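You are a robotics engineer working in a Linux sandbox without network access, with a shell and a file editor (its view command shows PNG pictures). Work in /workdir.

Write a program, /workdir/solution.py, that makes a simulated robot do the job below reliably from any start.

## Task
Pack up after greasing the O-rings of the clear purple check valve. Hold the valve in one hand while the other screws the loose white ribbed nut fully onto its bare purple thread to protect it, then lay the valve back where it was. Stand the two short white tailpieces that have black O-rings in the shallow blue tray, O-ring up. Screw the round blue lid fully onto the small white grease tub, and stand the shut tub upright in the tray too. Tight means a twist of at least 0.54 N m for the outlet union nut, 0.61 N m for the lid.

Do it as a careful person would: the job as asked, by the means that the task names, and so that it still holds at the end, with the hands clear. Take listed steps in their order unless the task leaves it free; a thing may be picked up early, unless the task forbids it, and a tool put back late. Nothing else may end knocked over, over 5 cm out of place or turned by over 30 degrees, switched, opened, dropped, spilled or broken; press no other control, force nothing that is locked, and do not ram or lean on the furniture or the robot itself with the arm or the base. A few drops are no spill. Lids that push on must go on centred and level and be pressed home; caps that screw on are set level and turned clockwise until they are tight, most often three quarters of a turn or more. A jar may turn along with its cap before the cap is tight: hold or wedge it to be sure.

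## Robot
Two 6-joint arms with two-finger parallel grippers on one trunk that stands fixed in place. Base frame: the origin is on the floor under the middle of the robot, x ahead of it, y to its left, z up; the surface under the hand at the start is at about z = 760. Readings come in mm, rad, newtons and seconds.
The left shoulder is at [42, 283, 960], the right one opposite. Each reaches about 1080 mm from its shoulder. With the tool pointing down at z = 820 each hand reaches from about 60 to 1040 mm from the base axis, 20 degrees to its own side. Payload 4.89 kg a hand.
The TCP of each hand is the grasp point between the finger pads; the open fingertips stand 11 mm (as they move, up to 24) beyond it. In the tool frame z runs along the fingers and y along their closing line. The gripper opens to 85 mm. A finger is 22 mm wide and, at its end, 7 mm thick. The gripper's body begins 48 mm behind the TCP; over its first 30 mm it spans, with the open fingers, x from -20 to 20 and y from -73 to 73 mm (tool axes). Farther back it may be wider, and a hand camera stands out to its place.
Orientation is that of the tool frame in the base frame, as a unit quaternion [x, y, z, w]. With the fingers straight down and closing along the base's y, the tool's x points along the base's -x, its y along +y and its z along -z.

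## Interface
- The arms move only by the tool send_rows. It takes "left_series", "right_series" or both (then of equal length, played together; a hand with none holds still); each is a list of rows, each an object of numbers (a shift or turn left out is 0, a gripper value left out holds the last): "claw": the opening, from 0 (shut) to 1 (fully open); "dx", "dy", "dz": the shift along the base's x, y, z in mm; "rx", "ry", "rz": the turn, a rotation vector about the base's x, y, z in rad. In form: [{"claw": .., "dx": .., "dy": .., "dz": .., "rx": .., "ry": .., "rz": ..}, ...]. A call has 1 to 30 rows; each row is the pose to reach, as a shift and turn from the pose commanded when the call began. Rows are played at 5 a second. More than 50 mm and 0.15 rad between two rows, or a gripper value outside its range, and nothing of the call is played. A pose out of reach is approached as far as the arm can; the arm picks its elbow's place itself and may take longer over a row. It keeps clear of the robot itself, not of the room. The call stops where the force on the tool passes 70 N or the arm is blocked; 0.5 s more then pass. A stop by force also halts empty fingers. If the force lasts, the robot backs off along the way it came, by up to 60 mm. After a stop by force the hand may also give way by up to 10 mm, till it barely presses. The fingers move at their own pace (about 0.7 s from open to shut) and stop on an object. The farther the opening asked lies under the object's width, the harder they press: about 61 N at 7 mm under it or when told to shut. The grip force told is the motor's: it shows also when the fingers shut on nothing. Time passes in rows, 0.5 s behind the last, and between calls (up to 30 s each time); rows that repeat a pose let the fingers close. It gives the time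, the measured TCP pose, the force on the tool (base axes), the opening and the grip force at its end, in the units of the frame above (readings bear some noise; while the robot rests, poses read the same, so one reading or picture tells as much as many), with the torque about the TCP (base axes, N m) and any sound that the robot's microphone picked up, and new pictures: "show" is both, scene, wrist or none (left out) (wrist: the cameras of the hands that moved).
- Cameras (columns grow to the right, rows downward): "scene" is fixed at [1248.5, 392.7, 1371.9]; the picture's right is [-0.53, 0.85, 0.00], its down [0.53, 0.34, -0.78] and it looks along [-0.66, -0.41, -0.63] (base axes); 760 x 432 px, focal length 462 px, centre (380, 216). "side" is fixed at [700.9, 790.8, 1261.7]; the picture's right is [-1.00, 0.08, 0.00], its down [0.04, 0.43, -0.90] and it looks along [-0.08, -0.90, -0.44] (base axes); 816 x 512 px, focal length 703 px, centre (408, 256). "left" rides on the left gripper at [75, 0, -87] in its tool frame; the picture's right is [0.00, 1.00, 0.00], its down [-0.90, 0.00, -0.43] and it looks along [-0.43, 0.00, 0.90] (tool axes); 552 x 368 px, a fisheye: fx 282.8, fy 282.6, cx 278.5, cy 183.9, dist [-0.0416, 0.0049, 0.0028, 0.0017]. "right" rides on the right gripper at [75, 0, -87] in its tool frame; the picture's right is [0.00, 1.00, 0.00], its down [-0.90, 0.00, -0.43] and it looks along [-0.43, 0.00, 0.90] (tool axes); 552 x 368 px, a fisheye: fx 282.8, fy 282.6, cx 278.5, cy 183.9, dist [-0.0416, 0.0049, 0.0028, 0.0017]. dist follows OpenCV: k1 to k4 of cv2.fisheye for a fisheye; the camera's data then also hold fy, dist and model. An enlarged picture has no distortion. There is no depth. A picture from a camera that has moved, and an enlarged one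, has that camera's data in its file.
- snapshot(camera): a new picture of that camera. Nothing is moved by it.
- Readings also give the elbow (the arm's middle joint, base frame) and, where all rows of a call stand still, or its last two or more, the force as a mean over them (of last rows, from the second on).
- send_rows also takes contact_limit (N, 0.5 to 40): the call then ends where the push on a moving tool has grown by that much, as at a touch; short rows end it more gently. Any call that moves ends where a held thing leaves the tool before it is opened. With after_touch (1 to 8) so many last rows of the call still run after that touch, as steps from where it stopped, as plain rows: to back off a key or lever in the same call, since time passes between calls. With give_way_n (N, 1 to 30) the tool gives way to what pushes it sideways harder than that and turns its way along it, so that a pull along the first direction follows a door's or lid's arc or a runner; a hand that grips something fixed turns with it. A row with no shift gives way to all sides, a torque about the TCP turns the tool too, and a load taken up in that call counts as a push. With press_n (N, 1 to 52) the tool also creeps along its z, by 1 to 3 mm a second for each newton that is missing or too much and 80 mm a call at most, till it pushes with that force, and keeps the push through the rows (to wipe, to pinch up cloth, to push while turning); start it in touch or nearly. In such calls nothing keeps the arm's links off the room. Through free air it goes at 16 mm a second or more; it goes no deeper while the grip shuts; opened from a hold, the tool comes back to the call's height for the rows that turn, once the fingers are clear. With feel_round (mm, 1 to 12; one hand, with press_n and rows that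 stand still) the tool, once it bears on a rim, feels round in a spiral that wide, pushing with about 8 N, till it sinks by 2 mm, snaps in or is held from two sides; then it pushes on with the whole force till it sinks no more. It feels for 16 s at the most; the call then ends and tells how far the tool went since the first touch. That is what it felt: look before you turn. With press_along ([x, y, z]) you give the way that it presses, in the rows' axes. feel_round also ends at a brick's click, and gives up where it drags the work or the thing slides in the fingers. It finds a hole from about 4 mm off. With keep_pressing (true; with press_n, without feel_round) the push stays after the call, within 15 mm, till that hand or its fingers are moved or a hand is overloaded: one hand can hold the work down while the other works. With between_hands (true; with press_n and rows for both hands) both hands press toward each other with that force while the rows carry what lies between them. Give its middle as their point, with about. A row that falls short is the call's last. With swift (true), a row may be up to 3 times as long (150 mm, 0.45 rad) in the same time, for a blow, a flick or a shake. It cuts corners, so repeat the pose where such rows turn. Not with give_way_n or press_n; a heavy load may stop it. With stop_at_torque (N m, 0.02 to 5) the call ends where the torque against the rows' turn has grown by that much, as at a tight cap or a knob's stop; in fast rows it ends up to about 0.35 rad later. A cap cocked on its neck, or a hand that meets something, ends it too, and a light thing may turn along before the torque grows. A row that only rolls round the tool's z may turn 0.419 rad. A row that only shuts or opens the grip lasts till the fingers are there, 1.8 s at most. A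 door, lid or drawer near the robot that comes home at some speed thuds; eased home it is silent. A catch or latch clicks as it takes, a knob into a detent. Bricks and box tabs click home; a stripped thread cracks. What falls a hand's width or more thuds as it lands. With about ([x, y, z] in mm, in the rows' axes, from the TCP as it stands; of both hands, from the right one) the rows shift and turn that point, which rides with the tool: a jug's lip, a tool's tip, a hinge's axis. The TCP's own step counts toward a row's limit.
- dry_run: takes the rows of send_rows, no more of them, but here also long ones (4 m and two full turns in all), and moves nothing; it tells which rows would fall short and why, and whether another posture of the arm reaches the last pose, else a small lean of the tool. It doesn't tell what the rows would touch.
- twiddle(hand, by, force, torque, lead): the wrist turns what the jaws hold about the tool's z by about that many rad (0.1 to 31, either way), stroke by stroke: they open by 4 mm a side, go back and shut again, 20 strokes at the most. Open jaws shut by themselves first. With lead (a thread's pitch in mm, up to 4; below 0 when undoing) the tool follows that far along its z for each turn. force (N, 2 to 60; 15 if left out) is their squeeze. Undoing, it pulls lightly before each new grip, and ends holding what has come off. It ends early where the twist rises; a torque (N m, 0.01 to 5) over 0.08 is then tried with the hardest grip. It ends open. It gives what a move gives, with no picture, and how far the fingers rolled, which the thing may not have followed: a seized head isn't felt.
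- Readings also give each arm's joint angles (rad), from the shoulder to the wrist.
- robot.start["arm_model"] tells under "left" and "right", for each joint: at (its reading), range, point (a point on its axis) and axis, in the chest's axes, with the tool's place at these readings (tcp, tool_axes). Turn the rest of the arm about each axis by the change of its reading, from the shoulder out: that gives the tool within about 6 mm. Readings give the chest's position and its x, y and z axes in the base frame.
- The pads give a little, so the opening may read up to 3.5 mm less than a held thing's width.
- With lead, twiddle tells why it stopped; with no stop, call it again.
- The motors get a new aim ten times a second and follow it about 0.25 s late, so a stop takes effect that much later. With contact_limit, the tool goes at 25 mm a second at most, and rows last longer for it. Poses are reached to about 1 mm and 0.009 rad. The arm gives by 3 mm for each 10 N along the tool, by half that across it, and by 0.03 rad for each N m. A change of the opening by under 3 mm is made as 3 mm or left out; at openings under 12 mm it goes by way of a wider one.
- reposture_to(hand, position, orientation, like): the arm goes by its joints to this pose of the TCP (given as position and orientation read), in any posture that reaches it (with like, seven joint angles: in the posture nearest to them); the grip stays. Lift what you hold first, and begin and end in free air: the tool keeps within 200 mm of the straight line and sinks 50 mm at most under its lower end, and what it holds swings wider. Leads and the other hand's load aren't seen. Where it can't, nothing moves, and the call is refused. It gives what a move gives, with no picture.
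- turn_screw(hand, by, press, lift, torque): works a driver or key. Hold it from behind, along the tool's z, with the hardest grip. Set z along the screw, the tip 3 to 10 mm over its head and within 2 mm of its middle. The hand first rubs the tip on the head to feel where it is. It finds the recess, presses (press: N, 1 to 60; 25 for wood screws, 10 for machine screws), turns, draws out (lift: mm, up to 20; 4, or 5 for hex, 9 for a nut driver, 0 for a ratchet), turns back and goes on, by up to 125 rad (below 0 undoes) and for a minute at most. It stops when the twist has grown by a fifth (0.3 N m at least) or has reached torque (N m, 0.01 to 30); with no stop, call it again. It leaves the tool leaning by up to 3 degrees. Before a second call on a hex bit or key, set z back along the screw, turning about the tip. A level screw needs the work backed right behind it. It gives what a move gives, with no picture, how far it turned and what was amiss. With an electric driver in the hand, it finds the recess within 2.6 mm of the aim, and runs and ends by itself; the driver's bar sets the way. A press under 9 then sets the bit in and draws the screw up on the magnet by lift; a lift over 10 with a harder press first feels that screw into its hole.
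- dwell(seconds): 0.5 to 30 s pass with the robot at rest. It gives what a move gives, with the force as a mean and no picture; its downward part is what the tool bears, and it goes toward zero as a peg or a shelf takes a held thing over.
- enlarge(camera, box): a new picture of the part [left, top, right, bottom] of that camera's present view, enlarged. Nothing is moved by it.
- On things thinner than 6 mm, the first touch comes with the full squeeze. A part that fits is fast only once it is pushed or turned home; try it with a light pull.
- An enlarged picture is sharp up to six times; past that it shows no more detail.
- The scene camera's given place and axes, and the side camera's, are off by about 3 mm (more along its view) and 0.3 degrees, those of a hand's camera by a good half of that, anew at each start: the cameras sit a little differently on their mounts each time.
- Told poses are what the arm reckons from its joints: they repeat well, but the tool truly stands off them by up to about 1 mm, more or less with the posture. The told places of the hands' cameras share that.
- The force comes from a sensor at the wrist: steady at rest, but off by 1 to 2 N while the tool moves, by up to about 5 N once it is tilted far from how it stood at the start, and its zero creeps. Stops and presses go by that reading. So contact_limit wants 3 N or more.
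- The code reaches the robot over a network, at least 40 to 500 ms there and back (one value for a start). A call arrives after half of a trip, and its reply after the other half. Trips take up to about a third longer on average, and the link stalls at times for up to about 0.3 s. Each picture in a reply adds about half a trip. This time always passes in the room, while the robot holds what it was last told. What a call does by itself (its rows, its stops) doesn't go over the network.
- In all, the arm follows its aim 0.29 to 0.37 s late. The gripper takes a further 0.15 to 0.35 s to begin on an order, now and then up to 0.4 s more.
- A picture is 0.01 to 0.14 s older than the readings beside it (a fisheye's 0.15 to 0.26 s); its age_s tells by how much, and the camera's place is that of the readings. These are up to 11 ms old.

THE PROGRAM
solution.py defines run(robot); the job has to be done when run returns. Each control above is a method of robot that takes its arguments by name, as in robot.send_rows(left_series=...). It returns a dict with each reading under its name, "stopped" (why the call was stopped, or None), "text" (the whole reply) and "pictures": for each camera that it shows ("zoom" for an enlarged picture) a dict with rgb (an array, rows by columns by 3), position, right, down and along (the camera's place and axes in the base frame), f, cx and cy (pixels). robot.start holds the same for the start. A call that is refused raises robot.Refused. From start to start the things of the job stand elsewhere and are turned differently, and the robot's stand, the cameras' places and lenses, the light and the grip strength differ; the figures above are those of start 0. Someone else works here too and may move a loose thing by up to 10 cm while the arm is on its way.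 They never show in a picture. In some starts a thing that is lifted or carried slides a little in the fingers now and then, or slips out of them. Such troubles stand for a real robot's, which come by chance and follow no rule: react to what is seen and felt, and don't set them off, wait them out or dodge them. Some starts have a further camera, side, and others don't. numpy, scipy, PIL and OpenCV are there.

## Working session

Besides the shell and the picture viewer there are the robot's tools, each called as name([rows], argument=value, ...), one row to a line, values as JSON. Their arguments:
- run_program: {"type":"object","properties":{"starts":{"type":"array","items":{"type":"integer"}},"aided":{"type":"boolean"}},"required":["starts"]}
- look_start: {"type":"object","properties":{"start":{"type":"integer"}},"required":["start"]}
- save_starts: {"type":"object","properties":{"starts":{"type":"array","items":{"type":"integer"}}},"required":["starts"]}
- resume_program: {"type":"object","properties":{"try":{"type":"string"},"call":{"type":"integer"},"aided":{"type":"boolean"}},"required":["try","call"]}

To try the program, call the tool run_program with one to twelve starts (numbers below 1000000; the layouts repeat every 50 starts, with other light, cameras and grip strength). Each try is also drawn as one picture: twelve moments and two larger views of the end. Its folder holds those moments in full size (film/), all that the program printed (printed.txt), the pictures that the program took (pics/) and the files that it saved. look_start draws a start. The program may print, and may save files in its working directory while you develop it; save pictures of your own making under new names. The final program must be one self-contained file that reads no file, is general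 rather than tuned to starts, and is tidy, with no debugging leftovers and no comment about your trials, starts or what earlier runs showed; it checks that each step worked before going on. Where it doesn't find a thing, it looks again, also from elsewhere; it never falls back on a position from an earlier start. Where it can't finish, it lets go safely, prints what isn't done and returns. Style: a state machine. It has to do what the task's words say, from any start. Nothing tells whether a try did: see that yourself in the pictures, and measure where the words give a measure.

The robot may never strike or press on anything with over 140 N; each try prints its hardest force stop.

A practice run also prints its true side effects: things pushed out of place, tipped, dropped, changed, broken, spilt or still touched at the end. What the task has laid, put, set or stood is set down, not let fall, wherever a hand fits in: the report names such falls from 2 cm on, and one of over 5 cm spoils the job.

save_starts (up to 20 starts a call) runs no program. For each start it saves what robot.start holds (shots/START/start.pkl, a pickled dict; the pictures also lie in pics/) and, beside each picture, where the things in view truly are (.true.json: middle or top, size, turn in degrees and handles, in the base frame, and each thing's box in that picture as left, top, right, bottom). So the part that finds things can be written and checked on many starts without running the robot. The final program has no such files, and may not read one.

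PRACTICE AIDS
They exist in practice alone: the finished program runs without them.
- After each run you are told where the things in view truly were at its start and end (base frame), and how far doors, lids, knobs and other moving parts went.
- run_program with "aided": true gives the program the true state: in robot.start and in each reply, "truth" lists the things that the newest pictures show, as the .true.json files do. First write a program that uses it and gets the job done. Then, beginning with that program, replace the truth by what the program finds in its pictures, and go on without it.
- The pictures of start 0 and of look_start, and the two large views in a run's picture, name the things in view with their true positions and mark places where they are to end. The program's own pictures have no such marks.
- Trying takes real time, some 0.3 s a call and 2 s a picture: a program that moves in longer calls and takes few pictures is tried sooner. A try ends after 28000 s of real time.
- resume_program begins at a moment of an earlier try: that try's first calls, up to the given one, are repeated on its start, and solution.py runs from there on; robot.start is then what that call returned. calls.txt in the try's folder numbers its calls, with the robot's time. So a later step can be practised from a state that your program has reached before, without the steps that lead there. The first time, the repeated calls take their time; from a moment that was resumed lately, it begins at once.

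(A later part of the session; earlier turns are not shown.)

```bash
cd /workdir; ls; wc -l src/*.py; ls runs | tail -20
```

```text
dev
pics
runs
shots
solution.py
src
src_009
start0
view
   97 src/a_head.py
  154 src/b_vision.py
  177 src/c_fit.py
  260 src/d_arm.py
  195 src/e_room.py
  278 src/f_bench.py
  139 src/g_rescue.py
  483 src/h_job.py
 1783 total
009_start1
009_start2
009_start3
009_start4
009_start5
009_start6
009_start7
009_start8
010_start10
010_start11
010_start12
010_start13
010_start14
010_start15
010_start16
010_start17
010_start18
010_start19
010_start20
010_start9
```

```bash
cd /workdir; cat src/a_head.py src/b_vision.py
```

```text
"""Pack up after greasing a check valve's O-rings.

The left hand holds the valve upright while the right screws the loose nut on, and lays it
back. The two tailpieces go into the tray. The left hand screws the lid onto the tub, tightens
it while the right holds the tub, and stands the tub in the tray.

Lengths are in mm, angles in rad, forces in N and torques in N m, all in the base frame.
"""
from collections import namedtuple

import cv2
import numpy as np
from scipy.spatial.transform import Rotation

X, Y, Z = np.eye(3)
TABLE = 760.0
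TABLE_CORNER = 250.0                        # the top lies where x - |y| is more than this
BENCH = (200.0, 1200.0, -500.0, 500.0)      # x and y limits of the area that is searched
VALVES = ("valve", "capped valve")          # the valve with its thread bare, and with the nut on


# ---------------------------------------------------------------- geometry

def unit(v):
    return v / np.linalg.norm(v, axis=-1, keepdims=True)


def rot(vector):
    return Rotation.from_rotvec(vector).as_matrix()


def rotvec(matrix):
    return Rotation.from_matrix(matrix).as_rotvec()


def angle(a, b):
    return np.arctan2(np.linalg.norm(np.cross(a, b)), a @ b)


def swing(a, b):
    """The shortest rotation that takes direction a to direction b."""
    normal = np.cross(a, b)
    if np.linalg.norm(normal) < 1e-9:
        normal = np.cross(a, X if abs(a[0]) < 0.9 else Y)
    return rot(unit(normal) * angle(a, b))


def heading(yaw):
    return np.array([np.cos(yaw), np.sin(yaw), 0.0])


def bearing(v):
    return np.arctan2(v[1], v[0])


def level(point, height=0.0):
    """The point moved to that height above the table."""
    return np.array([point[0], point[1], TABLE + height])


def apart(a, b):
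    return np.hypot(a[0] - b[0], a[1] - b[1])


def aim(yaw, tilt=0.0, camera_ahead=False):
    """Tool axes whose fingers lean by tilt from straight down toward the heading yaw."""
    axes = rot(Z * yaw) @ rot(-Y * tilt) @ np.diag([-1.0, 1.0, -1.0])
    return axes @ np.diag([-1.0, -1.0, 1.0]) if camera_ahead else axes


class Pose(namedtuple("Pose", "at axes")):
    """A place and its axes (as columns). A round part's origin is the middle of its foot."""

    @property
    def z(self):
        return self.axes[:, 2]

    def __mul__(self, other):
        return Pose(self.at + self.axes @ other.at, self.axes @ other.axes)

    def inverse(self):
        return Pose(-self.axes.T @ self.at, self.axes.T)

    def place(self, points):
        return self.at + np.asarray(points) @ self.axes.T

    def shifted(self, shift):
        return Pose(self.at + shift, self.axes)

    def turned(self, turn, about):
        return Pose(about + turn @ (self.at - about), turn @ self.axes)


def standing(at, axis=Z):
    return Pose(np.asarray(at, float), swing(Z, axis))


# ---------------------------------------------------------------- pictures

class Camera:
    """A pinhole or fisheye camera; its pose has the picture's right, down and along as axes."""

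    def __init__(self, lens, pose=None):
        self.picture = lens
        self.pose = pose or Pose(np.asarray(lens["position"], float),
                                 np.array([lens["right"], lens["down"], lens["along"]], float).T)
        self.eye = self.pose.at
        self.height, self.width = lens["rgb"].shape[:2]

    def project(self, points):
        c = self.picture
        x, y, z = np.moveaxis((np.asarray(points) - self.eye) @ self.pose.axes, -1, 0)
        if c.get("dist") is None:
            scale = 1.0 / np.maximum(z, 1e-3)
        else:
            r = np.hypot(x, y) + 1e-9
            t = np.minimum(np.arctan2(r, z), 1.5)
            scale = t * np.polyval(np.r_[np.asarray(c["dist"])[::-1], 1.0], t * t) / r
        return np.stack([c["cx"] + c["f"] * x * scale, c["cy"] + c.get("fy", c["f"]) * y * scale], -1)

    def pixels_per_mm(self, points):
        return self.picture["f"] / np.linalg.norm(np.asarray(points) - self.eye, axis=-1)

    def box(self, point, radius):
        """The part of the picture that shows a ball round the point, or None if it is out of sight."""
        size = np.array([self.width, self.height])
        middle, half = self.project(point), max(40.0, radius * self.pixels_per_mm(point))
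        low, high = np.maximum(middle - half, 0), np.minimum(middle + half, size)
        return [int(v) for v in (*low, *high)] if np.all(high - low > 30) else None


class View(Camera):
    """A picture, split into layers of log brightness and colour with the colour cast taken out."""

    def __init__(self, picture, error=0.0):
        pose = Camera(picture).pose
        super().__init__(picture, pose.shifted(-error))
        rgb = np.log(cv2.GaussianBlur(picture["rgb"].astype(np.float32), (0, 0), 0.8) + 10.0)
        light = rgb.mean(axis=2)
        r, g, b = np.moveaxis(rgb - np.median(rgb[light >= np.percentile(light, 65)], axis=0), 2, 0)
        self.layers = {"light": (r + g + b) / 3, "blue": b - r, "yellow": np.minimum(r, g) - b,
                       "purple": np.minimum(r - g + 0.08, (b - g) / 2),
                       "colour": np.maximum(np.maximum(r, g), b) - np.minimum(np.minimum(r, g), b)}

    def sample(self, layer, pixels):
        """The layer at a two-dimensional array of pixels; NaN outside of the picture."""
        pixels = np.clip(pixels, -10, 5000).astype(np.float32)
        return cv2.remap(self.layers[layer], pixels, None, cv2.INTER_LINEAR,
                         borderMode=cv2.BORDER_CONSTANT, borderValue=np.nan)


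def grid(area, cell, height):
    x, y = np.meshgrid(np.arange(area[0], area[1], cell), np.arange(area[2], area[3], cell), indexing="ij")
    return np.stack([x, y, np.full_like(x, TABLE + height)], -1)


def around(point, reach):
    return point[0] - reach, point[0] + reach, point[1] - reach, point[1] + reach


# How a standing part's top face looks: its height, and tests of the form (layer, radius a,
# radius b, none, full), met as layer(b) - layer(a) rises from none to full all round.
PATTERNS = {
    "nut": (29.0, [("light", 18, 25.5, 0.0, 0.25), ("light", 8, 25.5, 0.0, 0.25),
                   ("yellow", 10, 26, -0.07, -0.03), ("blue", 10, 26, -0.2, -0.1)]),
    "tailpiece": (32.0, [("light", 10, 17, 0.0, 0.35), ("light", 21, 17, -0.1, 0.1),
                         ("light", 3, 23.5, 0.0, 0.2), ("blue", 10, 24, -0.2, -0.1)]),
    "open tub": (43.0, [("yellow", 30, 8, 0.0, 0.08), ("yellow", 30, 16, 0.0, 0.05),
                        ("light", 19, 23, -0.04, 0.1)]),
    "lid": (15.0, [("blue", 40, 22, 0.1, 0.5), ("blue", 40, 8, 0.1, 0.5), ("blue", 31, 24, -0.1, 0.3)]),
    "tub": (46.5, [("blue", 40, 22, 0.1, 0.5), ("blue", 40, 8, 0.1, 0.5), ("blue", 31, 24, -0.1, 0.3)]),
}


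def spot_round(view, kind, area, cell=2.0, count=4):
    """Places in the area where a part of this kind seems to stand, as (score, pose)."""
    height, tests = PATTERNS[kind]
    margin = int(np.ceil(41 / cell))
    points = grid(np.add(area, margin * cell * np.array([-1, 1, -1, 1])), cell, height)
    pixels = view.project(points)
    inner = points[margin:-margin, margin:-margin]
    score = np.ones(inner.shape[:2], np.float32)
    for layer, a, b, none, full in tests:
        plane = cv2.GaussianBlur(view.sample(layer, pixels), (3, 3), 0.8 / cell)
        met = np.zeros_like(score)
        for turn in np.arange(16) * np.pi / 8:
            rings = []
            for radius in (a, b):
                i, j = margin + radius / cell * heading(turn)[:2]
                rings.append(cv2.warpAffine(plane, np.array([[1, 0, -j], [0, 1, -i]]), score.shape[::-1]))
            met += np.nan_to_num(np.clip((rings[1] - rings[0] - none) / (full - none), -1, 1)) / 16
        score *= np.maximum(met, 0)
    found = []
    smooth = cv2.GaussianBlur(score, (0, 0), 1.2 / cell)
    for _ in range(count):
        best = np.unravel_index(np.argmax(smooth), score.shape)
        if score[best] < 0.15:
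            break
        found.append((float(score[best]), standing(level(inner[best]))))
        smooth[np.linalg.norm(inner - inner[best], axis=2) < 35] = score[best] = 0
    return found


def blobs(view, layer, threshold, area, height, gap):
    """The patches of a colour on a level plane, as the (x, y) of their cells of 2 by 2 mm."""
    points = grid(area, 2.0, height)
    mask = (np.nan_to_num(view.sample(layer, view.project(points))) > threshold).astype(np.uint8)
    mask = cv2.morphologyEx(mask, cv2.MORPH_OPEN, np.ones((2, 2), np.uint8))
    mask = cv2.morphologyEx(mask, cv2.MORPH_CLOSE, cv2.getStructuringElement(cv2.MORPH_ELLIPSE, (gap, gap)))
    count, labels, stats, _ = cv2.connectedComponentsWithStats(mask)
    return [points[labels == i][:, :2].astype(np.float32) for i in range(1, count) if stats[i, cv2.CC_STAT_AREA] > 300]


def rectangle(cells):
    """Middle, length, width and heading of the smallest rectangle round the cells."""
    middle, (length, width), degrees = cv2.minAreaRect(cells)
    if length < width:
        return middle, width, length, np.radians(degrees + 90)
    return middle, length, width, np.radians(degrees)


def spot_tray(view, area):
    found = []
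    for cells in blobs(view, "blue", 0.4, area, 12.0, 3):
        middle, length, width, yaw = rectangle(cells)
        score = np.exp(-((length - 175) / 35) ** 2 - ((width - 125) / 35) ** 2) * min(1, 4 * len(cells) / (length * width))
        found.append((score, Pose(level(middle), rot(Z * yaw))))
    return found


def spot_valve(view, area):
    """Lying valves; which end is which is left to the outline."""
    found = []
    for cells in blobs(view, "purple", 0.06, area, 30.5, 15):
        middle, length, width, _ = rectangle(cells)
        yaw = bearing(np.linalg.eigh(np.cov(cells.T))[1][:, 1])
        score = np.exp(-((length - 120) / 50) ** 2 - ((width - 62) / 35) ** 2)
        found.append((score, standing(level(middle, 30.5), heading(yaw))))
    return found


def spot(view, kind, area):
    if kind == "tray":
        found = spot_tray(view, area)
    elif kind in VALVES:
        found = spot_valve(view, area)
    else:
        found = spot_round(view, kind, area)
    return sorted((f for f in found if f[0] > 0.15), key=lambda f: -f[0])
```

```bash
cd /workdir; cat src/c_fit.py
```

```text
# ---------------------------------------------------------------- outlines

# An edge of a round part. "face" is a circle on an end face, "rim" the part of an end's border
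# that stands out against the background, "flank" the two sides of a cylinder. `more` is the way
# the end faces (+1 or -1), or where the flank ends. `sign` tells whether the layer rises (+1)
# or falls (-1) outward across the edge, or may do either (0).
Edge = namedtuple("Edge", "shape height more radius layer sign")

VALVE_BODY = [Edge("flank", -32.0, 32.0, 30.0, "light", 1), Edge("flank", 37.0, 42.0, 21.0, "light", 1),
              Edge("flank", -42.0, -37.0, 21.0, "light", 1)]
TAILPIECE_TOP = [Edge("face", 32.0, 1, 14.3, "light", 1), Edge("face", 32.0, 1, 19.15, "light", -1),
                 Edge("face", 32.0, 1, 22.15, "light", 1)]
LID_TOP = [Edge("rim", 14.5, 1, 27.0, "blue", -1), Edge("flank", 2.0, 13.0, 27.0, "blue", -1)]
SHUT_TUB = [Edge("rim", 46.0, 1, 27.0, "blue", -1), Edge("flank", 33.0, 44.0, 27.0, "blue", -1),
            Edge("rim", 27.5, -1, 27.5, "blue", -1), Edge("rim", 3.0, -1, 32.3, "light", 0)]
OUTLINES = {
    "nut": [Edge("face", 28.5, 1, 22.0, "light", 1)],
    "held nut": [Edge("face", 28.5, 1, 22.05, "light", 0), Edge("rim", 0.0, -1, 30.3, "light", 0),
                 Edge("rim", 28.15, 1, 29.3, "light", -1)],
    "tailpiece": TAILPIECE_TOP,
    "open tub": [Edge("face", 43.0, 1, 21.8, "light", 1), Edge("rim", 43.0, 1, 24.3, "light", -1)],
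    "lid": LID_TOP + [Edge("rim", 0.0, -1, 27.0, "blue", -1)],
    "lid top": LID_TOP,
    "tub": SHUT_TUB,
    "valve": VALVE_BODY + [Edge("flank", 46.0, 60.0, 26.2, "light", 1), Edge("rim", 62.0, 1, 25.5, "light", 1)],
    "capped valve": VALVE_BODY,
    "valve end": [Edge("rim", 60.5, 1, 26.35, "blue", -1), Edge("face", 63.0, 1, 16.05, "light", -1),
                  Edge("face", 35.9, 1, 15.7, "light", 1), Edge("face", -15.0, 1, 18.1, "light", -1)],
    "whole nut": [Edge("face", 28.5, 1, 22.05, "light", 0), Edge("face", 0.0, -1, 26.3, "light", 0),
                  Edge("rim", 28.15, 1, 29.3, "light", 0), Edge("rim", 0.0, -1, 30.0, "light", 0),
                  Edge("flank", 3.0, 26.0, 30.2, "light", 0)],
    "whole tailpiece": TAILPIECE_TOP + [Edge("face", 0.0, -1, 16.7, "light", 1), Edge("rim", 32.0, 1, 24.7, "light", 0),
                                        Edge("rim", 0.0, -1, 21.0, "light", 0), Edge("flank", 2.0, 18.0, 21.0, "light", 0)],
    "whole lid": LID_TOP + [Edge("rim", 0.0, -1, 27.0, "blue", -1), Edge("face", 0.0, -1, 25.0, "light", 0)],
    "whole tub": SHUT_TUB + [Edge("flank", 5.0, 15.0, 32.3, "light", 0)],
    "tray": [Edge("tray", 20.0, 1, (85.0, 60.0), "blue", -1), Edge("tray", 0.0, -1, (85.0, 60.0), "blue", -1)],
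}

Fit = namedtuple("Fit", "pose support hits")


def edge_points(edge, eye):
    """Points, tangents and outward normals of what shows of an edge, in the part's axes."""
    if edge.shape == "flank":
        half = np.arccos(min(1.0, edge.radius / np.hypot(eye[0], eye[1])))
        heights = np.arange(edge.height, edge.more + 0.1, 2.5)
        normals = np.repeat([heading(bearing(eye) + half), heading(bearing(eye) - half)], len(heights), axis=0)
        return normals * edge.radius + np.tile(heights, 2)[:, None] * Z, np.tile(Z, (len(normals), 1)), normals
    if edge.shape == "tray":
        normals = np.repeat([X, Y, -X, -Y], 15, axis=0)
        points = (normals + np.cross(Z, normals) * np.tile(np.linspace(-0.8, 0.8, 15), 4)[:, None]) * [*edge.radius, 0]
    else:
        normals = np.array([heading(a) for a in np.arange(60) * np.pi / 30])
        points = normals * edge.radius
    points = points + edge.height * Z
    face_shows = (eye[2] - edge.height) * edge.more > 0
    wall_shows = np.sum(normals * (eye - points), axis=1) > 0
    shows = np.full(len(points), face_shows) if edge.shape == "face" else wall_shows != face_shows
    return points[shows], np.cross(Z, normals)[shows], normals[shows]


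def find_edges(view, outline, pose, reach):
    """Outline points, their normals in the picture, and how far (mm) along these the edge lies."""
    eye = pose.inverse().place(view.eye)
    step = min(0.25, reach / 8)
    steps = np.arange(-reach - 3 * step, reach + 3.01 * step, step)
    rows = [(np.zeros((0, 3)), np.zeros((0, 2)), np.zeros(0))]
    for edge in OUTLINES[outline]:
        points, tangents, normals = edge_points(edge, eye)
        if not len(points):
            continue
        world = pose.place(points)
        pixels = view.project(world)
        along, outward = (view.project(pose.place(points + 0.05 * way)) - pixels for way in (tangents, normals))
        across = unit(along @ [[0.0, 1.0], [-1.0, 0.0]] + 1e-12)
        across *= np.sign(np.sum(across * outward, axis=1))[:, None]
        scale = view.pixels_per_mm(world)
        profile = view.sample(edge.layer, pixels[:, None] + steps[:, None] * (across * scale[:, None])[:, None])
        slope = cv2.GaussianBlur(np.gradient(profile, step, axis=1), (0, 1), 0.2 / step)
        inside = ~np.isnan(slope[:, len(steps) // 2])
        slope = np.nan_to_num(np.abs(slope) if edge.sign == 0 else slope * edge.sign)
        middle = slope[:, 1:-1]
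        peaks = np.where((middle >= slope[:, :-2]) & (middle > slope[:, 2:]), np.maximum(middle, 0), 0)
        best = np.argmax(np.sqrt(peaks) * np.exp(-0.5 * (steps[1:-1] / reach) ** 2), axis=1)
        before, top, after = (slope[np.arange(len(best)), best + k] for k in range(3))
        offset = steps[best + 1] + step * np.clip(0.5 * (after - before) / (2 * top - before - after + 1e-9), -1, 1)
        offset[peaks[np.arange(len(best)), best] < 0.035] = np.nan
        rows.append((world[inside], across[inside] / scale[inside, None], offset[inside]))
    return [np.concatenate(column) for column in zip(*rows)]


def edge_slopes(view, outline, pose, reach, frame):
    """How far the edges lie from the outline, and how that changes as the part moves along and about the frame."""
    world, across, offset = find_edges(view, outline, pose, reach)
    moves = np.array([*(np.broadcast_to(axis, world.shape) for axis in frame.T),
                      *(np.cross(axis, world - pose.at) for axis in frame.T)])
    slopes = np.sum((view.project(world + 1e-3 * moves) - view.project(world)) * across, axis=2).T / 1e-3
    return np.c_[offset, slopes][~np.isnan(offset)]


def fit(views, outline, guess, play, frame=np.eye(3), reach=5.0, close=0.6):
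    """Move the part from the guess till its outline lies on the edges in the views.

    play: how far it is likely to be off, along and about the axes of frame. The support is
    the share of the outline that has an edge closer than `close`; hits is how many points that is.
    """
    play = np.asarray(play, float)
    pose, change = guess, np.zeros(6)
    for width in np.geomspace(reach, 1.5 * close, 6):
        rows = np.vstack([edge_slopes(view, outline, pose, width, frame) for view in views])
        if len(rows) < 15:
            return Fit(guess, 0.0, 0)
        offset, slopes, step = rows[:, 0], rows[:, 1:] * play, np.zeros(6)
        for _ in range(6):
            weight = 20.0 / len(rows) / (0.15 * width) ** 2 / (1 + ((offset - slopes @ step) / (0.4 * width)) ** 2) ** 2
            step = np.linalg.solve(slopes.T @ (slopes * weight[:, None]) + np.eye(6),
                                   slopes.T @ (weight * offset) - change / np.maximum(play, 1e-9))
        change = change + step * play
        pose = Pose(guess.at + frame @ change[:3], rot(frame @ change[3:]) @ guess.axes)
    offset = np.concatenate([find_edges(view, outline, pose, 2.5 * close)[2] for view in views])
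    hits = int(np.sum(np.abs(np.nan_to_num(offset, nan=9.0)) < close))
    return Fit(pose, hits / max(len(offset), 30), hits)


def best_fit(fits, enough=1.0):
    """The fit with the most support, or the first one that has enough."""
    best = None
    for found in fits:
        if best is None or found.support > best.support:
            best = found
        if best.support > enough:
            break
    return best


def purple_share(view, valve, start, end):
    """How much of the valve's near side is purple between two places along its axis."""
    eye = valve.inverse().place(view.eye)
    points = [[22.0 * heading(bearing(eye) + a) + s * Z for a in np.linspace(-0.8, 0.8, 9)]
              for s in np.linspace(start, end, 7)]
    return float(np.mean(np.nan_to_num(view.sample("purple", view.project(valve.place(points)))) > 0.06))


def fit_valve(view, kind, guess):
    """Fit the lying valve; the support is cut where its ends have the wrong colours."""
    found = fit([view], kind, guess, [8, 8, 1, 0, 0, 0.15], close=1.0)
    inlet = purple_share(view, found.pose, -72, -54)
    outlet = purple_share(view, found.pose, 54, 72) if kind == "capped valve" else 1 - purple_share(view, found.pose, 48, 60)
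    return found._replace(support=found.support * np.clip(1.3 - inlet - outlet, 0, 1))


def measure(view, kind, guess):
    """Fit a thing that rests on the table, or in the tray, near the guess."""
    if kind == "tray":
        return fit([view], kind, guess, [10, 10, 1, 0, 0, 0.1], reach=14.0, close=1.2)
    if kind in VALVES:
        ways = (guess.z, -guess.z) if kind == "valve" else (guess.z,)
        return best_fit(fit_valve(view, kind, standing(guess.at - back * way + side * np.cross(Z, way), way))
                        for way in ways for back in range(-28, 33, 6) for side in (0, -6, 6))
    shifts = [np.zeros(3)] + [reach * heading(a) for reach in (4.0, 9.0) for a in np.arange(0, 6.2, 4.2 / reach)]
    return best_fit((fit([view], kind, guess.shifted(shift), [6, 6, 2, 0, 0, 0], reach=4.0) for shift in shifts), 0.9)


def measure_held(view, outline, guess, tool_axes):
    """Fit a thing between the fingers, which may have slid and tipped along their pads."""
    draws = np.random.default_rng(0).normal(size=(300, 4)) * [5.0, 2.0, 6.0, 0.07]
    best, merit = Fit(guess, 0.0, 0), 0.0
    for k, draw in enumerate(draws):
        *slide, tip = draw * min(k / 20, 1.15)
        start = guess.turned(rot(tool_axes[:, 1] * tip), guess.at).shifted(tool_axes @ slide)
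        found = fit([view], outline, start, [3, 2, 3, 0.008, 0.06, 0.008], tool_axes, 3.0)
        if found.support - 0.3 * angle(found.pose.z, guess.z) > merit:
            best, merit = found, found.support - 0.3 * angle(found.pose.z, guess.z)
        if merit > (0.88 if k < 60 else 0.74):
            break
    return best
```

```bash
cd /workdir; cat src/d_arm.py src/e_room.py
```

```text
# ---------------------------------------------------------------- arms

FULL_OPENING = 85.0
ROLL_LIMIT = 2.85           # how far the last joint is used, either way


class Mishap(Exception):
    """A step did not work out; the job goes on from a new look at the bench."""


def tip_length(opening):
    """How far the fingertips stand beyond the TCP."""
    return np.sqrt(57.8 ** 2 - (opening / 2 - 5.4) ** 2) - 33.4


class Kinematics:
    def __init__(self, model, chest):
        self.used = [i for i, axis in enumerate(model["axis"]) if np.any(axis)]
        self.rest = np.array(model["at"])[self.used]
        self.limits = np.array(model["range"])[self.used] + [0.1, -0.1]
        self.limits[2, 0] = 0.27            # keep the elbow a little bent
        self.points = chest.place(np.array(model["point"])[self.used])
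        self.axes = unit(np.array(model["axis"])[self.used] @ chest.axes.T)
        self.tool = chest * Pose(np.array(model["tcp"]), rot(rotvec(np.array(model["tool_axes"]).T)))

    def forward(self, joints):
        """The tool's pose, and a point on and the direction of each joint's axis."""
        moved = Pose(np.zeros(3), np.eye(3))
        points, axes = [], []
        for turn, point, axis in zip(rot(self.axes * (joints - self.rest)[:, None]), self.points, self.axes):
            points.append(moved.place(point))
            axes.append(moved.axes @ axis)
            moved = moved * Pose(point - turn @ point, turn)
        return moved * self.tool, np.array(points), np.array(axes)

    def solve(self, target):
        """Joint angles for the pose, with the elbow up and the wrist outward, or None."""
        joints = self.rest.copy()
        for _ in range(30):
            pose, points, axes = self.forward(joints)
            error = np.r_[(target.at - pose.at) / 300, np.cross(pose.z, target.z)]
            jacobian = np.vstack([np.cross(axes, pose.at - points).T / 300, axes.T - np.outer(pose.z, axes @ pose.z)])[:, :5]
            if np.abs(error).max() < 1e-3:
                roll = rotvec(target.axes @ pose.axes.T) @ axes[5]
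                joints[5] = (joints[5] + roll + np.pi) % (2 * np.pi) - np.pi
                return joints if np.all((joints > self.limits[:, 0]) & (joints < self.limits[:, 1])) else None
            step = np.linalg.solve(jacobian.T @ jacobian + 1e-3 * np.eye(5), jacobian.T @ error)
            joints[:5] += step * min(1.0, 0.6 / np.abs(step).max())
            joints[2] = max(joints[2], 0.15)
        return None


class Link:
    """The robot, with its newest readings."""

    def __init__(self, robot):
        self.robot = robot
        self.readings = robot.start

    def call(self, control, **arguments):
        try:
            reply = getattr(self.robot, control)(**arguments)
        except self.robot.Refused as refusal:
            raise Mishap(f"{control} was refused: {refusal}") from refusal
        if "left_position" in reply:
            self.readings = reply
        return reply

    def picture(self, camera, box=None):
        if box is None:
            return self.call("snapshot", camera=camera)["pictures"][camera]
        return self.call("enlarge", camera=camera, box=box)["pictures"]["zoom"]


class Hand:
    def __init__(self, link, name):
        start = link.robot.start
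        self.link, self.name = link, name
        self.side = 1.0 if name == "left" else -1.0
        chest = Pose(np.array(start["chest position"]), np.array(start["chest axes"]).T)
        self.arm = Kinematics(start["arm_model"][name], chest)
        self.base = self.arm.points[0]
        self.roll_sense = np.sign(self.arm.axes[5] @ self.arm.tool.z)
        self.lens = start["pictures"][name]
        self.mount = self.pose.inverse() * Camera(self.lens).pose
        self.camera_error = np.zeros(3)     # told minus true place of the camera, in the tool's axes
        self.load = None                    # the thing in the fingers
        self.grip = None                    # its pose in the tool's axes

    def reading(self, name):
        return np.array(self.link.readings[f"{self.name}_{name}"], float)

    @property
    def pose(self):
        return Pose(self.reading("position"), Rotation.from_quat(self.reading("orientation")).as_matrix())

    @property
    def held(self):
        return self.pose * self.grip

    @property
    def joints(self):
        return self.reading("joint angles")[self.arm.used]

    @property
    def opening(self):
        return float(self.reading("opening"))

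    @property
    def roll(self):
        """The last joint's angle, growing as the tool turns a right-hand thread on."""
        return self.roll_sense * self.joints[5]

    @property
    def twist_felt(self):
        """The torque about the tool's z; positive where it resists screwing on."""
        return float(-self.reading("ft_torque") @ self.pose.z)

    def with_roll(self, pose, roll):
        """The pose turned about the tool's z so that the last joint stands at that roll."""
        for turn in (0.0, 1.0):
            turned = Pose(pose.at, pose.axes @ rot(Z * turn))
            joints = self.arm.solve(turned)
            if joints is not None:
                return Pose(pose.at, turned.axes @ rot(Z * (roll - self.roll_sense * joints[5])))
        raise Mishap(f"the {self.name} hand cannot reach {pose.at.round()}")

    def reachable(self, pose):
        """The pose, drawn in toward the shoulder as far as the arm needs."""
        inward = heading(bearing(self.base - pose.at))
        nearer = (pose.shifted(shift * inward) for shift in range(0, 100, 10))
        return next((other for other in nearer if self.arm.solve(other) is not None), pose)

    def look(self, point=None, radius=None):
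        """The hand camera's view: whole, or enlarged round the point."""
        box = None if point is None else Camera(self.lens, self.pose * self.mount).box(point, radius)
        return View(self.link.picture(self.name, box), self.pose.axes @ self.camera_error)

    def send(self, rows, **options):
        """Play rows; returns why they were stopped, if they were."""
        stopped = self.link.call("send_rows", **{f"{self.name}_series": rows}, **options)["stopped"]
        self.check_load()
        return stopped

    def check_load(self):
        if self.load and self.opening < self.load.part.width - 12:
            lost, self.load = self.load, None
            lost.lose(self.pose.at)
            raise Mishap(f"the {lost.name} slipped out of the {self.name} hand")

    def play(self, poses, opening=None, settle=1, **options):
        """Go through the poses, one a row, and rest at the last for some rows."""
        poses = list(poses) + [poses[-1]] * settle
        for first in range(0, len(poses), 30):
            origin, turn, rows = self.pose, np.zeros(3), []
            for pose in poses[first:first + 30]:
                turn, before = rotvec(pose.axes @ origin.axes.T), turn
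                if np.linalg.norm(turn - before) > np.pi:
                    turn = turn - 2 * np.pi * unit(turn)
                rows.append(dict(zip(("dx", "dy", "dz", "rx", "ry", "rz"), map(float, (*(pose.at - origin.at), *turn)))))
                if opening is not None:
                    rows[-1]["claw"] = float(np.clip(opening / FULL_OPENING, 0, 1))
            stopped = self.send(rows, **options)
            if stopped:
                return stopped
        return None

    def line(self, start, end, step):
        """Poses along a straight line; a large turn is made the way that the joints allow."""
        turn = rotvec(end.axes @ start.axes.T)
        shares = np.linspace(0, 1, 17)
        joints = [self.arm.solve(start), self.arm.solve(end)] if np.linalg.norm(turn) > 0.4 else None
        if joints is None:
            axes = [rot(u * turn) @ start.axes for u in shares]
        elif joints[1] is None:
            raise Mishap(f"the {self.name} hand cannot reach {end.at.round()}")
        else:
            first = self.joints if joints[0] is None else joints[0]
            axes = [self.arm.forward(first + u * (joints[1] - first))[0].axes for u in shares]
            axes[0], axes[-1] = start.axes, end.axes
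        turns = [rotvec(b @ a.T) for a, b in zip(axes, axes[1:])]
        count = int(max(1, np.ceil(np.linalg.norm(end.at - start.at) / step),
                        np.ceil(16 * np.linalg.norm(turns, axis=1).max() / 0.13)))
        poses = []
        for u in np.arange(1, count + 1) / count:
            k = min(int(16 * u), 15)
            poses.append(Pose(start.at + u * (end.at - start.at), rot((16 * u - k) * turns[k]) @ axes[k]))
        return poses

    def move(self, *targets, opening=None, settle=1):
        """Straight lines through free air."""
        poses, start = [], self.pose
        for target in targets:
            poses += self.line(start, target, 30.0 if self.load else 42.0)
            start = target
        stopped = self.play(poses, opening, settle)
        if not stopped and 3 < np.linalg.norm(self.pose.at - start.at) < 25:
            stopped = self.play([start])
        if stopped or np.linalg.norm(self.pose.at - start.at) > 8:
            raise Mishap(f"the {self.name} hand did not get to {start.at.round()}: {stopped}")

    def align(self, target, tolerance=0.3):
        """Go to a pose nearby and trim away what is left of the error."""
        for _ in range(3):
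            self.move(target, settle=2)
            if np.linalg.norm(self.pose.at - target.at) < tolerance:
                break

    def feel(self, target, step=4.0, limit=5.0):
        """Go slowly toward the target; tells whether something was touched on the way."""
        return bool(self.play(self.line(self.pose, target, step), contact_limit=limit))

    def fingers(self, opening):
        self.play([self.pose], opening)

    def twist(self, by, step, axis, **options):
        """Turn about the z of the pose `axis` as onto a right-hand thread; tells whether it was stopped."""
        count = int(np.ceil(abs(by) / step))
        rows = [dict(zip(("rx", "ry", "rz"), map(float, -axis.z * by * k / count))) for k in range(1, count + 1)]
        return bool(self.send(rows, about=(axis.at - self.pose.at).tolist(), **options))

    def roll_to(self, roll):
        by = roll - self.roll
        count = int(np.ceil(abs(by) / 0.4))
        self.send([dict(zip(("rx", "ry", "rz"), map(float, self.pose.z * by * k / count))) for k in range(1, count + 1)])

    def torque(self):
        """The twist felt after a rest."""
        self.link.call("dwell", seconds=0.5)
        return self.twist_felt

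    def hold(self, thing, pose):
        """Note that the thing, at this pose, is in the fingers; these keep it in their middle."""
        grip = self.pose.inverse() * pose
        self.load, self.grip = thing, grip.shifted(-Y * grip.place(thing.part.pinch * Z * (thing.kind not in VALVES))[1])

    def find_between(self, thing, outline, guess):
        """Measure a thing that is between the fingers."""
        view = self.look(guess.place(thing.part.pinch * Z), 55)
        found = measure_held(view, outline, guess, self.pose.axes)
        if found.support < 0.5:
            raise Mishap(f"the {thing.name} is not between the fingers as it should be")
        return found.pose

    def check_grip(self):
        self.hold(self.load, self.find_between(self.load, self.load.part.held, self.held))

    def grasp(self, thing, width):
        """Shut the fingers on the thing; tells whether something of that width is between them."""
        self.fingers(0.0)
        if abs(self.opening - width) < 4.5:
            self.hold(thing, thing.pose)
        return self.load is thing

    def let_go(self, margin=11.0):
        if self.load:
            self.load.pose = self.held
        self.load = None
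        self.fingers(self.opening + margin)

# ---------------------------------------------------------------- things and the room between them

# width: between the fingers. radius, height: the room it takes. pinch: where the pads take it,
# above its foot. tips: how far above its foot the fingertips stay. sight: the radius that a close
# look takes in. support: how much of its outline has to show. held: its outline in the fingers.
Part = namedtuple("Part", "width radius height pinch tips sight support held")

PARTS = {
    "valve": Part(60.5, 31.0, 61.0, 30.5, 12.0, 105.0, 0.4, None),
    "capped valve": Part(60.5, 31.0, 61.0, 30.5, 12.0, 105.0, 0.4, None),
    "nut": Part(61.5, 31.5, 29.0, 14.5, 3.5, 55.0, 0.7, "held nut"),
    "tailpiece": Part(49.4, 25.0, 32.0, 29.0, 17.0, 55.0, 0.7, "tailpiece"),
    "lid": Part(54.0, 27.0, 15.0, 8.0, 2.0, 55.0, 0.6, "lid"),
    "open tub": Part(48.6, 32.0, 43.0, 37.0, 30.0, 55.0, 0.6, "open tub"),
    "tub": Part(54.0, 32.0, 46.5, 39.5, 31.5, 55.0, 0.45, "tub"),
    "tray": Part(120.0, 0.0, 20.0, 0.0, 0.0, 130.0, 0.35, None),
}
TRAY_INSIDE = np.array([82.0, 57.0])    # half length and half width
TRAY_FLOOR = 4.0
VALVE_PINCH = 10.0                      # along its axis, from the middle of its body
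HOLD_HEIGHT = 230.0                     # a level hand's wrist hangs clear of the bench at this height
STAND_OFF = 110.0                       # how far back a level hand waits
TILTS = np.radians([0, 6, 12, 18, 24, 29, 34, 39, 45])


class Thing:
    def __init__(self, name, kind):
        self.name, self.kind = name, kind
        self.pose = None        # unknown till it has been spotted
        self.lost_at = None     # where it was last, if it has gone from there
        self.fitted = False     # a cap that has gone onto its neck is no longer a thing of its own

    @property
    def part(self):
        return PARTS[self.kind]

    @property
    def upset(self):
        """Whether a thing that should stand lies on its side or upside down."""
        return bool(self.pose) and self.kind not in VALVES and self.pose.z[2] < 0.7

    @property
    def middle(self):
        return self.pose.place(self.part.height / 2 * Z * (self.kind not in VALVES))

    def lose(self, place):
        self.pose, self.lost_at = None, place

    def posts(self):
        """Upright cylinders (x, y, radius, top) that cover the thing."""
        part, pose = self.part, self.pose
        if self.kind in VALVES:
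            return valve_posts(pose)
        if self.kind == "tray":
            u, v = TRAY_INSIDE + 1.5
            rim = [(a, b, 0) for a in np.linspace(-u, u, 29) for b in (-v, v)]
            rim += [(a, b, 0) for a in (-u, u) for b in np.linspace(-v, v, 21)]
            return [(*point[:2], 2.0, TABLE + part.height) for point in pose.place(rim)]
        if self.upset:
            return [(*self.middle[:2], part.radius + 5, self.middle[2] + part.radius)]
        return [(*pose.at[:2], part.radius, pose.at[2] + part.height)]


def valve_posts(pose):
    return [(*pose.place(s * Z)[:2], 33.0, TABLE + 62.0) for s in np.linspace(-58, 58, 7)]


def find_clutter(views):
    """Posts for whatever coloured or dark stands on the bench: the space that no view sees through."""
    plain = []
    for view in views:
        odd = ((view.layers["colour"] > 0.3) | (view.layers["light"] < -0.9)).astype(np.uint8)
        view.layers["odd"] = cv2.morphologyEx(odd, cv2.MORPH_CLOSE, np.ones((9, 9), np.uint8)).astype(np.float32)
    heights = np.arange(15.0, 170.0, 10.0)
    for height in heights:
        points = grid(BENCH, 6.0, height)
        odd = np.array([view.sample("odd", view.project(points)) for view in views])
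        plain.append(np.any(odd < 0.3, axis=0) | (np.sum(odd >= 0.3, axis=0) < len(views) - 2))
    solid = ~np.array(plain)
    tops = np.max(solid * heights[:, None, None], axis=0)
    keep = solid[:7].any(axis=0) & (solid.sum(axis=0) > 1)
    return np.c_[points[keep][:, :2], np.full(keep.sum(), 6.0), TABLE + tops[keep] + 12.0]


def clearance(balls, posts):
    """The smallest gap between balls (x, y, z, radius) that come down from above and the posts."""
    beside = np.linalg.norm(balls[:, None, :2] - posts[None, :, :2], axis=2) - posts[:, 2]
    above = balls[:, 2, None] - posts[:, 3]
    gaps = np.where(above > 0, np.hypot(np.maximum(beside, 0), above), beside) - balls[:, 3, None]
    return float(np.min(gaps, initial=100.0))


def hand_balls(hand, pose, joints, opening):
    """Balls that outline the fingers, the gripper with its camera, and the wrist."""
    tip, half = tip_length(opening), opening / 2
    quarter = [(11, half, tip_length(opening - 10), 0), (11, half + 7, tip, 0), (0, half + 7, tip, 0),
               (6, half + 10, tip - 22, 6), (6, half + 17, tip - 45, 9), (8, half + 19, -60, 12), (8, 22, -60, 12)]
    balls = [(i * x, j * y, z, r) for x, y, z, r in quarter for i in (-1, 1) for j in (-1, 1)]
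    balls = np.array(balls + [(0, 0, -110, 42), (0, 0, -170, 42), (78, 0, -92, 24), (-48, 0, -105, 32)], float)
    balls[:, :3] = pose.place(balls[:, :3])
    points = hand.arm.forward(joints)[1]
    wrist = [points[5], points[4], points[3], (points[3] + points[4]) / 2, (2 * points[3] + points[2]) / 3]
    return np.vstack([balls, np.c_[wrist, np.full(5, 58.0)]])


def pinch_pose(part, foot, axes):
    """The tool's pose with these axes on a part that stands at the pose foot."""
    tilt = angle(axes[:, 2], -foot.z)
    room = part.pinch - part.tips
    depth = max(4.5, (room - 11.0 * np.sin(tilt)) / np.cos(tilt))
    aside = np.clip(11.0 - (room - depth * np.cos(tilt)) / (np.sin(tilt) + 1e-6), 0.0, 7.0) * (depth == 4.5)
    back = tip_length(part.width) - depth
    return Pose(foot.place(part.pinch * Z) + axes @ [aside * np.sign(axes[:, 0] @ foot.z), 0.0, -back], axes)


def raised(pose, height):
    """The tool's pose drawn back along its fingers, at a slope of 45 degrees or more, to that height."""
    back = -pose.z if pose.z[2] < -0.7 else Z
    return pose.shifted(back / back[2] * max(0.0, height - pose.at[2]))


def carried(pose, before, after):
    """The pose moved along with a thing that went from before to after."""
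    return pose.turned(swing(before.z, after.z), before.at).shifted(after.at - before.at)


def best_pose(hand, poses, opening, posts):
    """Of the poses that the hand can come down to, the freest and handiest, as (cost, pose)."""
    best = np.inf, None
    for pose in poses:
        joints = hand.arm.solve(pose)
        if joints is None or abs(joints[5]) > ROLL_LIMIT or hand.arm.solve(raised(pose.shifted(45.0 * Z), TABLE + 170)) is None:
            continue
        near = posts[np.linalg.norm(posts[:, :2] - pose.at[:2], axis=1) < 420]
        balls = hand_balls(hand, pose, joints, opening)
        gap = min(clearance(balls, near), np.min((balls[:, 2] - balls[:, 3])[balls[:, 3] > 10]) - TABLE)
        cost = (max(0.0, 16 - gap) + 5 * max(0.0, 2 - gap) + 12 * max(0.0, 0.55 - joints[2])
                + 0.5 * abs(joints[5] - hand.joints[5]))
        if cost < best[0]:
            best = cost, pose
    return best


def headings(hand, point, tilt):
    """Headings worth trying: any for an upright tool, outward ones for a leaning one."""
    outward = bearing(point - hand.base)
    return outward + np.radians(np.arange(-180, 180, 15) if tilt < 0.05 else np.arange(-75, 76, 12.5))


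def tilt_needed(hand, points):
    """About how far the tool has to lean outward to reach down to the points."""
    reaches = np.hypot(800 + 100 * np.cos(TILTS) + 242 * np.sin(TILTS), 133)
    distance = np.linalg.norm(points[..., :2] - hand.base[:2], axis=-1)
    return np.interp(distance, np.r_[reaches, reaches[-1] + 100], np.r_[TILTS, 4.0])


def plan_slots(tray, jobs, posts):
    """Places in the tray for the jobs (part, hand), in their order.

    They keep off the walls, off each other and off the posts, leave room for the fingers,
    and need as little lean of the tool as may be.
    """
    random = np.random.default_rng(0)
    margins = np.array([[part.radius - (3.5 if part is PARTS["tailpiece"] else 0)] for part, _ in jobs])
    room = TRAY_INSIDE - margins
    places = random.uniform(-1, 1, (6000, len(jobs), 2)) * room
    for spread in (12.0, 6.0, 3.0, 1.5, 0.0):
        spots = tray.place(np.pad(places, ((0, 0), (0, 0), (0, 1))))[..., :2]
        gaps = list(np.min(room - np.abs(places), axis=2).T + 2.0)
        cost = np.zeros(len(places))
        others = [(post[:2], post[2]) for post in posts]
        for k, (part, hand) in enumerate(jobs):
            spot = spots[:, k]
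            tilt = tilt_needed(hand, spot)
            cost += 9 * tilt + 80 * np.maximum(0, tilt - 0.62)
            gaps += [np.linalg.norm(spot - at, axis=1) - part.radius - radius for at, radius in others]
            if others:
                outward = bearing(tray.at - hand.base)
                sides = [(part.width / 2 + 7) * heading(outward + np.pi / 2 + a)[:2] for a in np.radians([-30, -15, 15, 30])]
                gaps.append(np.max([np.min([np.linalg.norm(spot + s * side - at, axis=1) - radius - 8
                                            for at, radius in others for s in (-1, 1)], axis=0) for side in sides], axis=0))
            others.append((spot, part.radius))
        cost += np.sum(np.exp(np.minimum((9.0 - np.array(gaps)) / 2.5, 20)), axis=0)
        order = np.argsort(cost)
        places = np.repeat(places[order[:60]], 50, axis=0)
        places = np.clip(places + random.normal(0, 1, places.shape) * spread, -room, room)
    return [level(spot, TRAY_FLOOR) for spot in spots[order[0]]]


def free_spots(wish, posts):
    """Places on the table round the wish, those first that are near it and far from the posts."""
    points = grid(around(wish, 130.0), 10.0, 0.0).reshape(-1, 3)
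    points = points[points[:, 0] - np.abs(points[:, 1]) > TABLE_CORNER + 130]
    gaps = np.min(np.linalg.norm(points[:, None, :2] - posts[:, :2], axis=2) - posts[:, 2], axis=1, initial=100.0)
    return points[np.argsort(0.35 * np.linalg.norm(points[:, :2] - wish[:2], axis=1) - gaps)]
```

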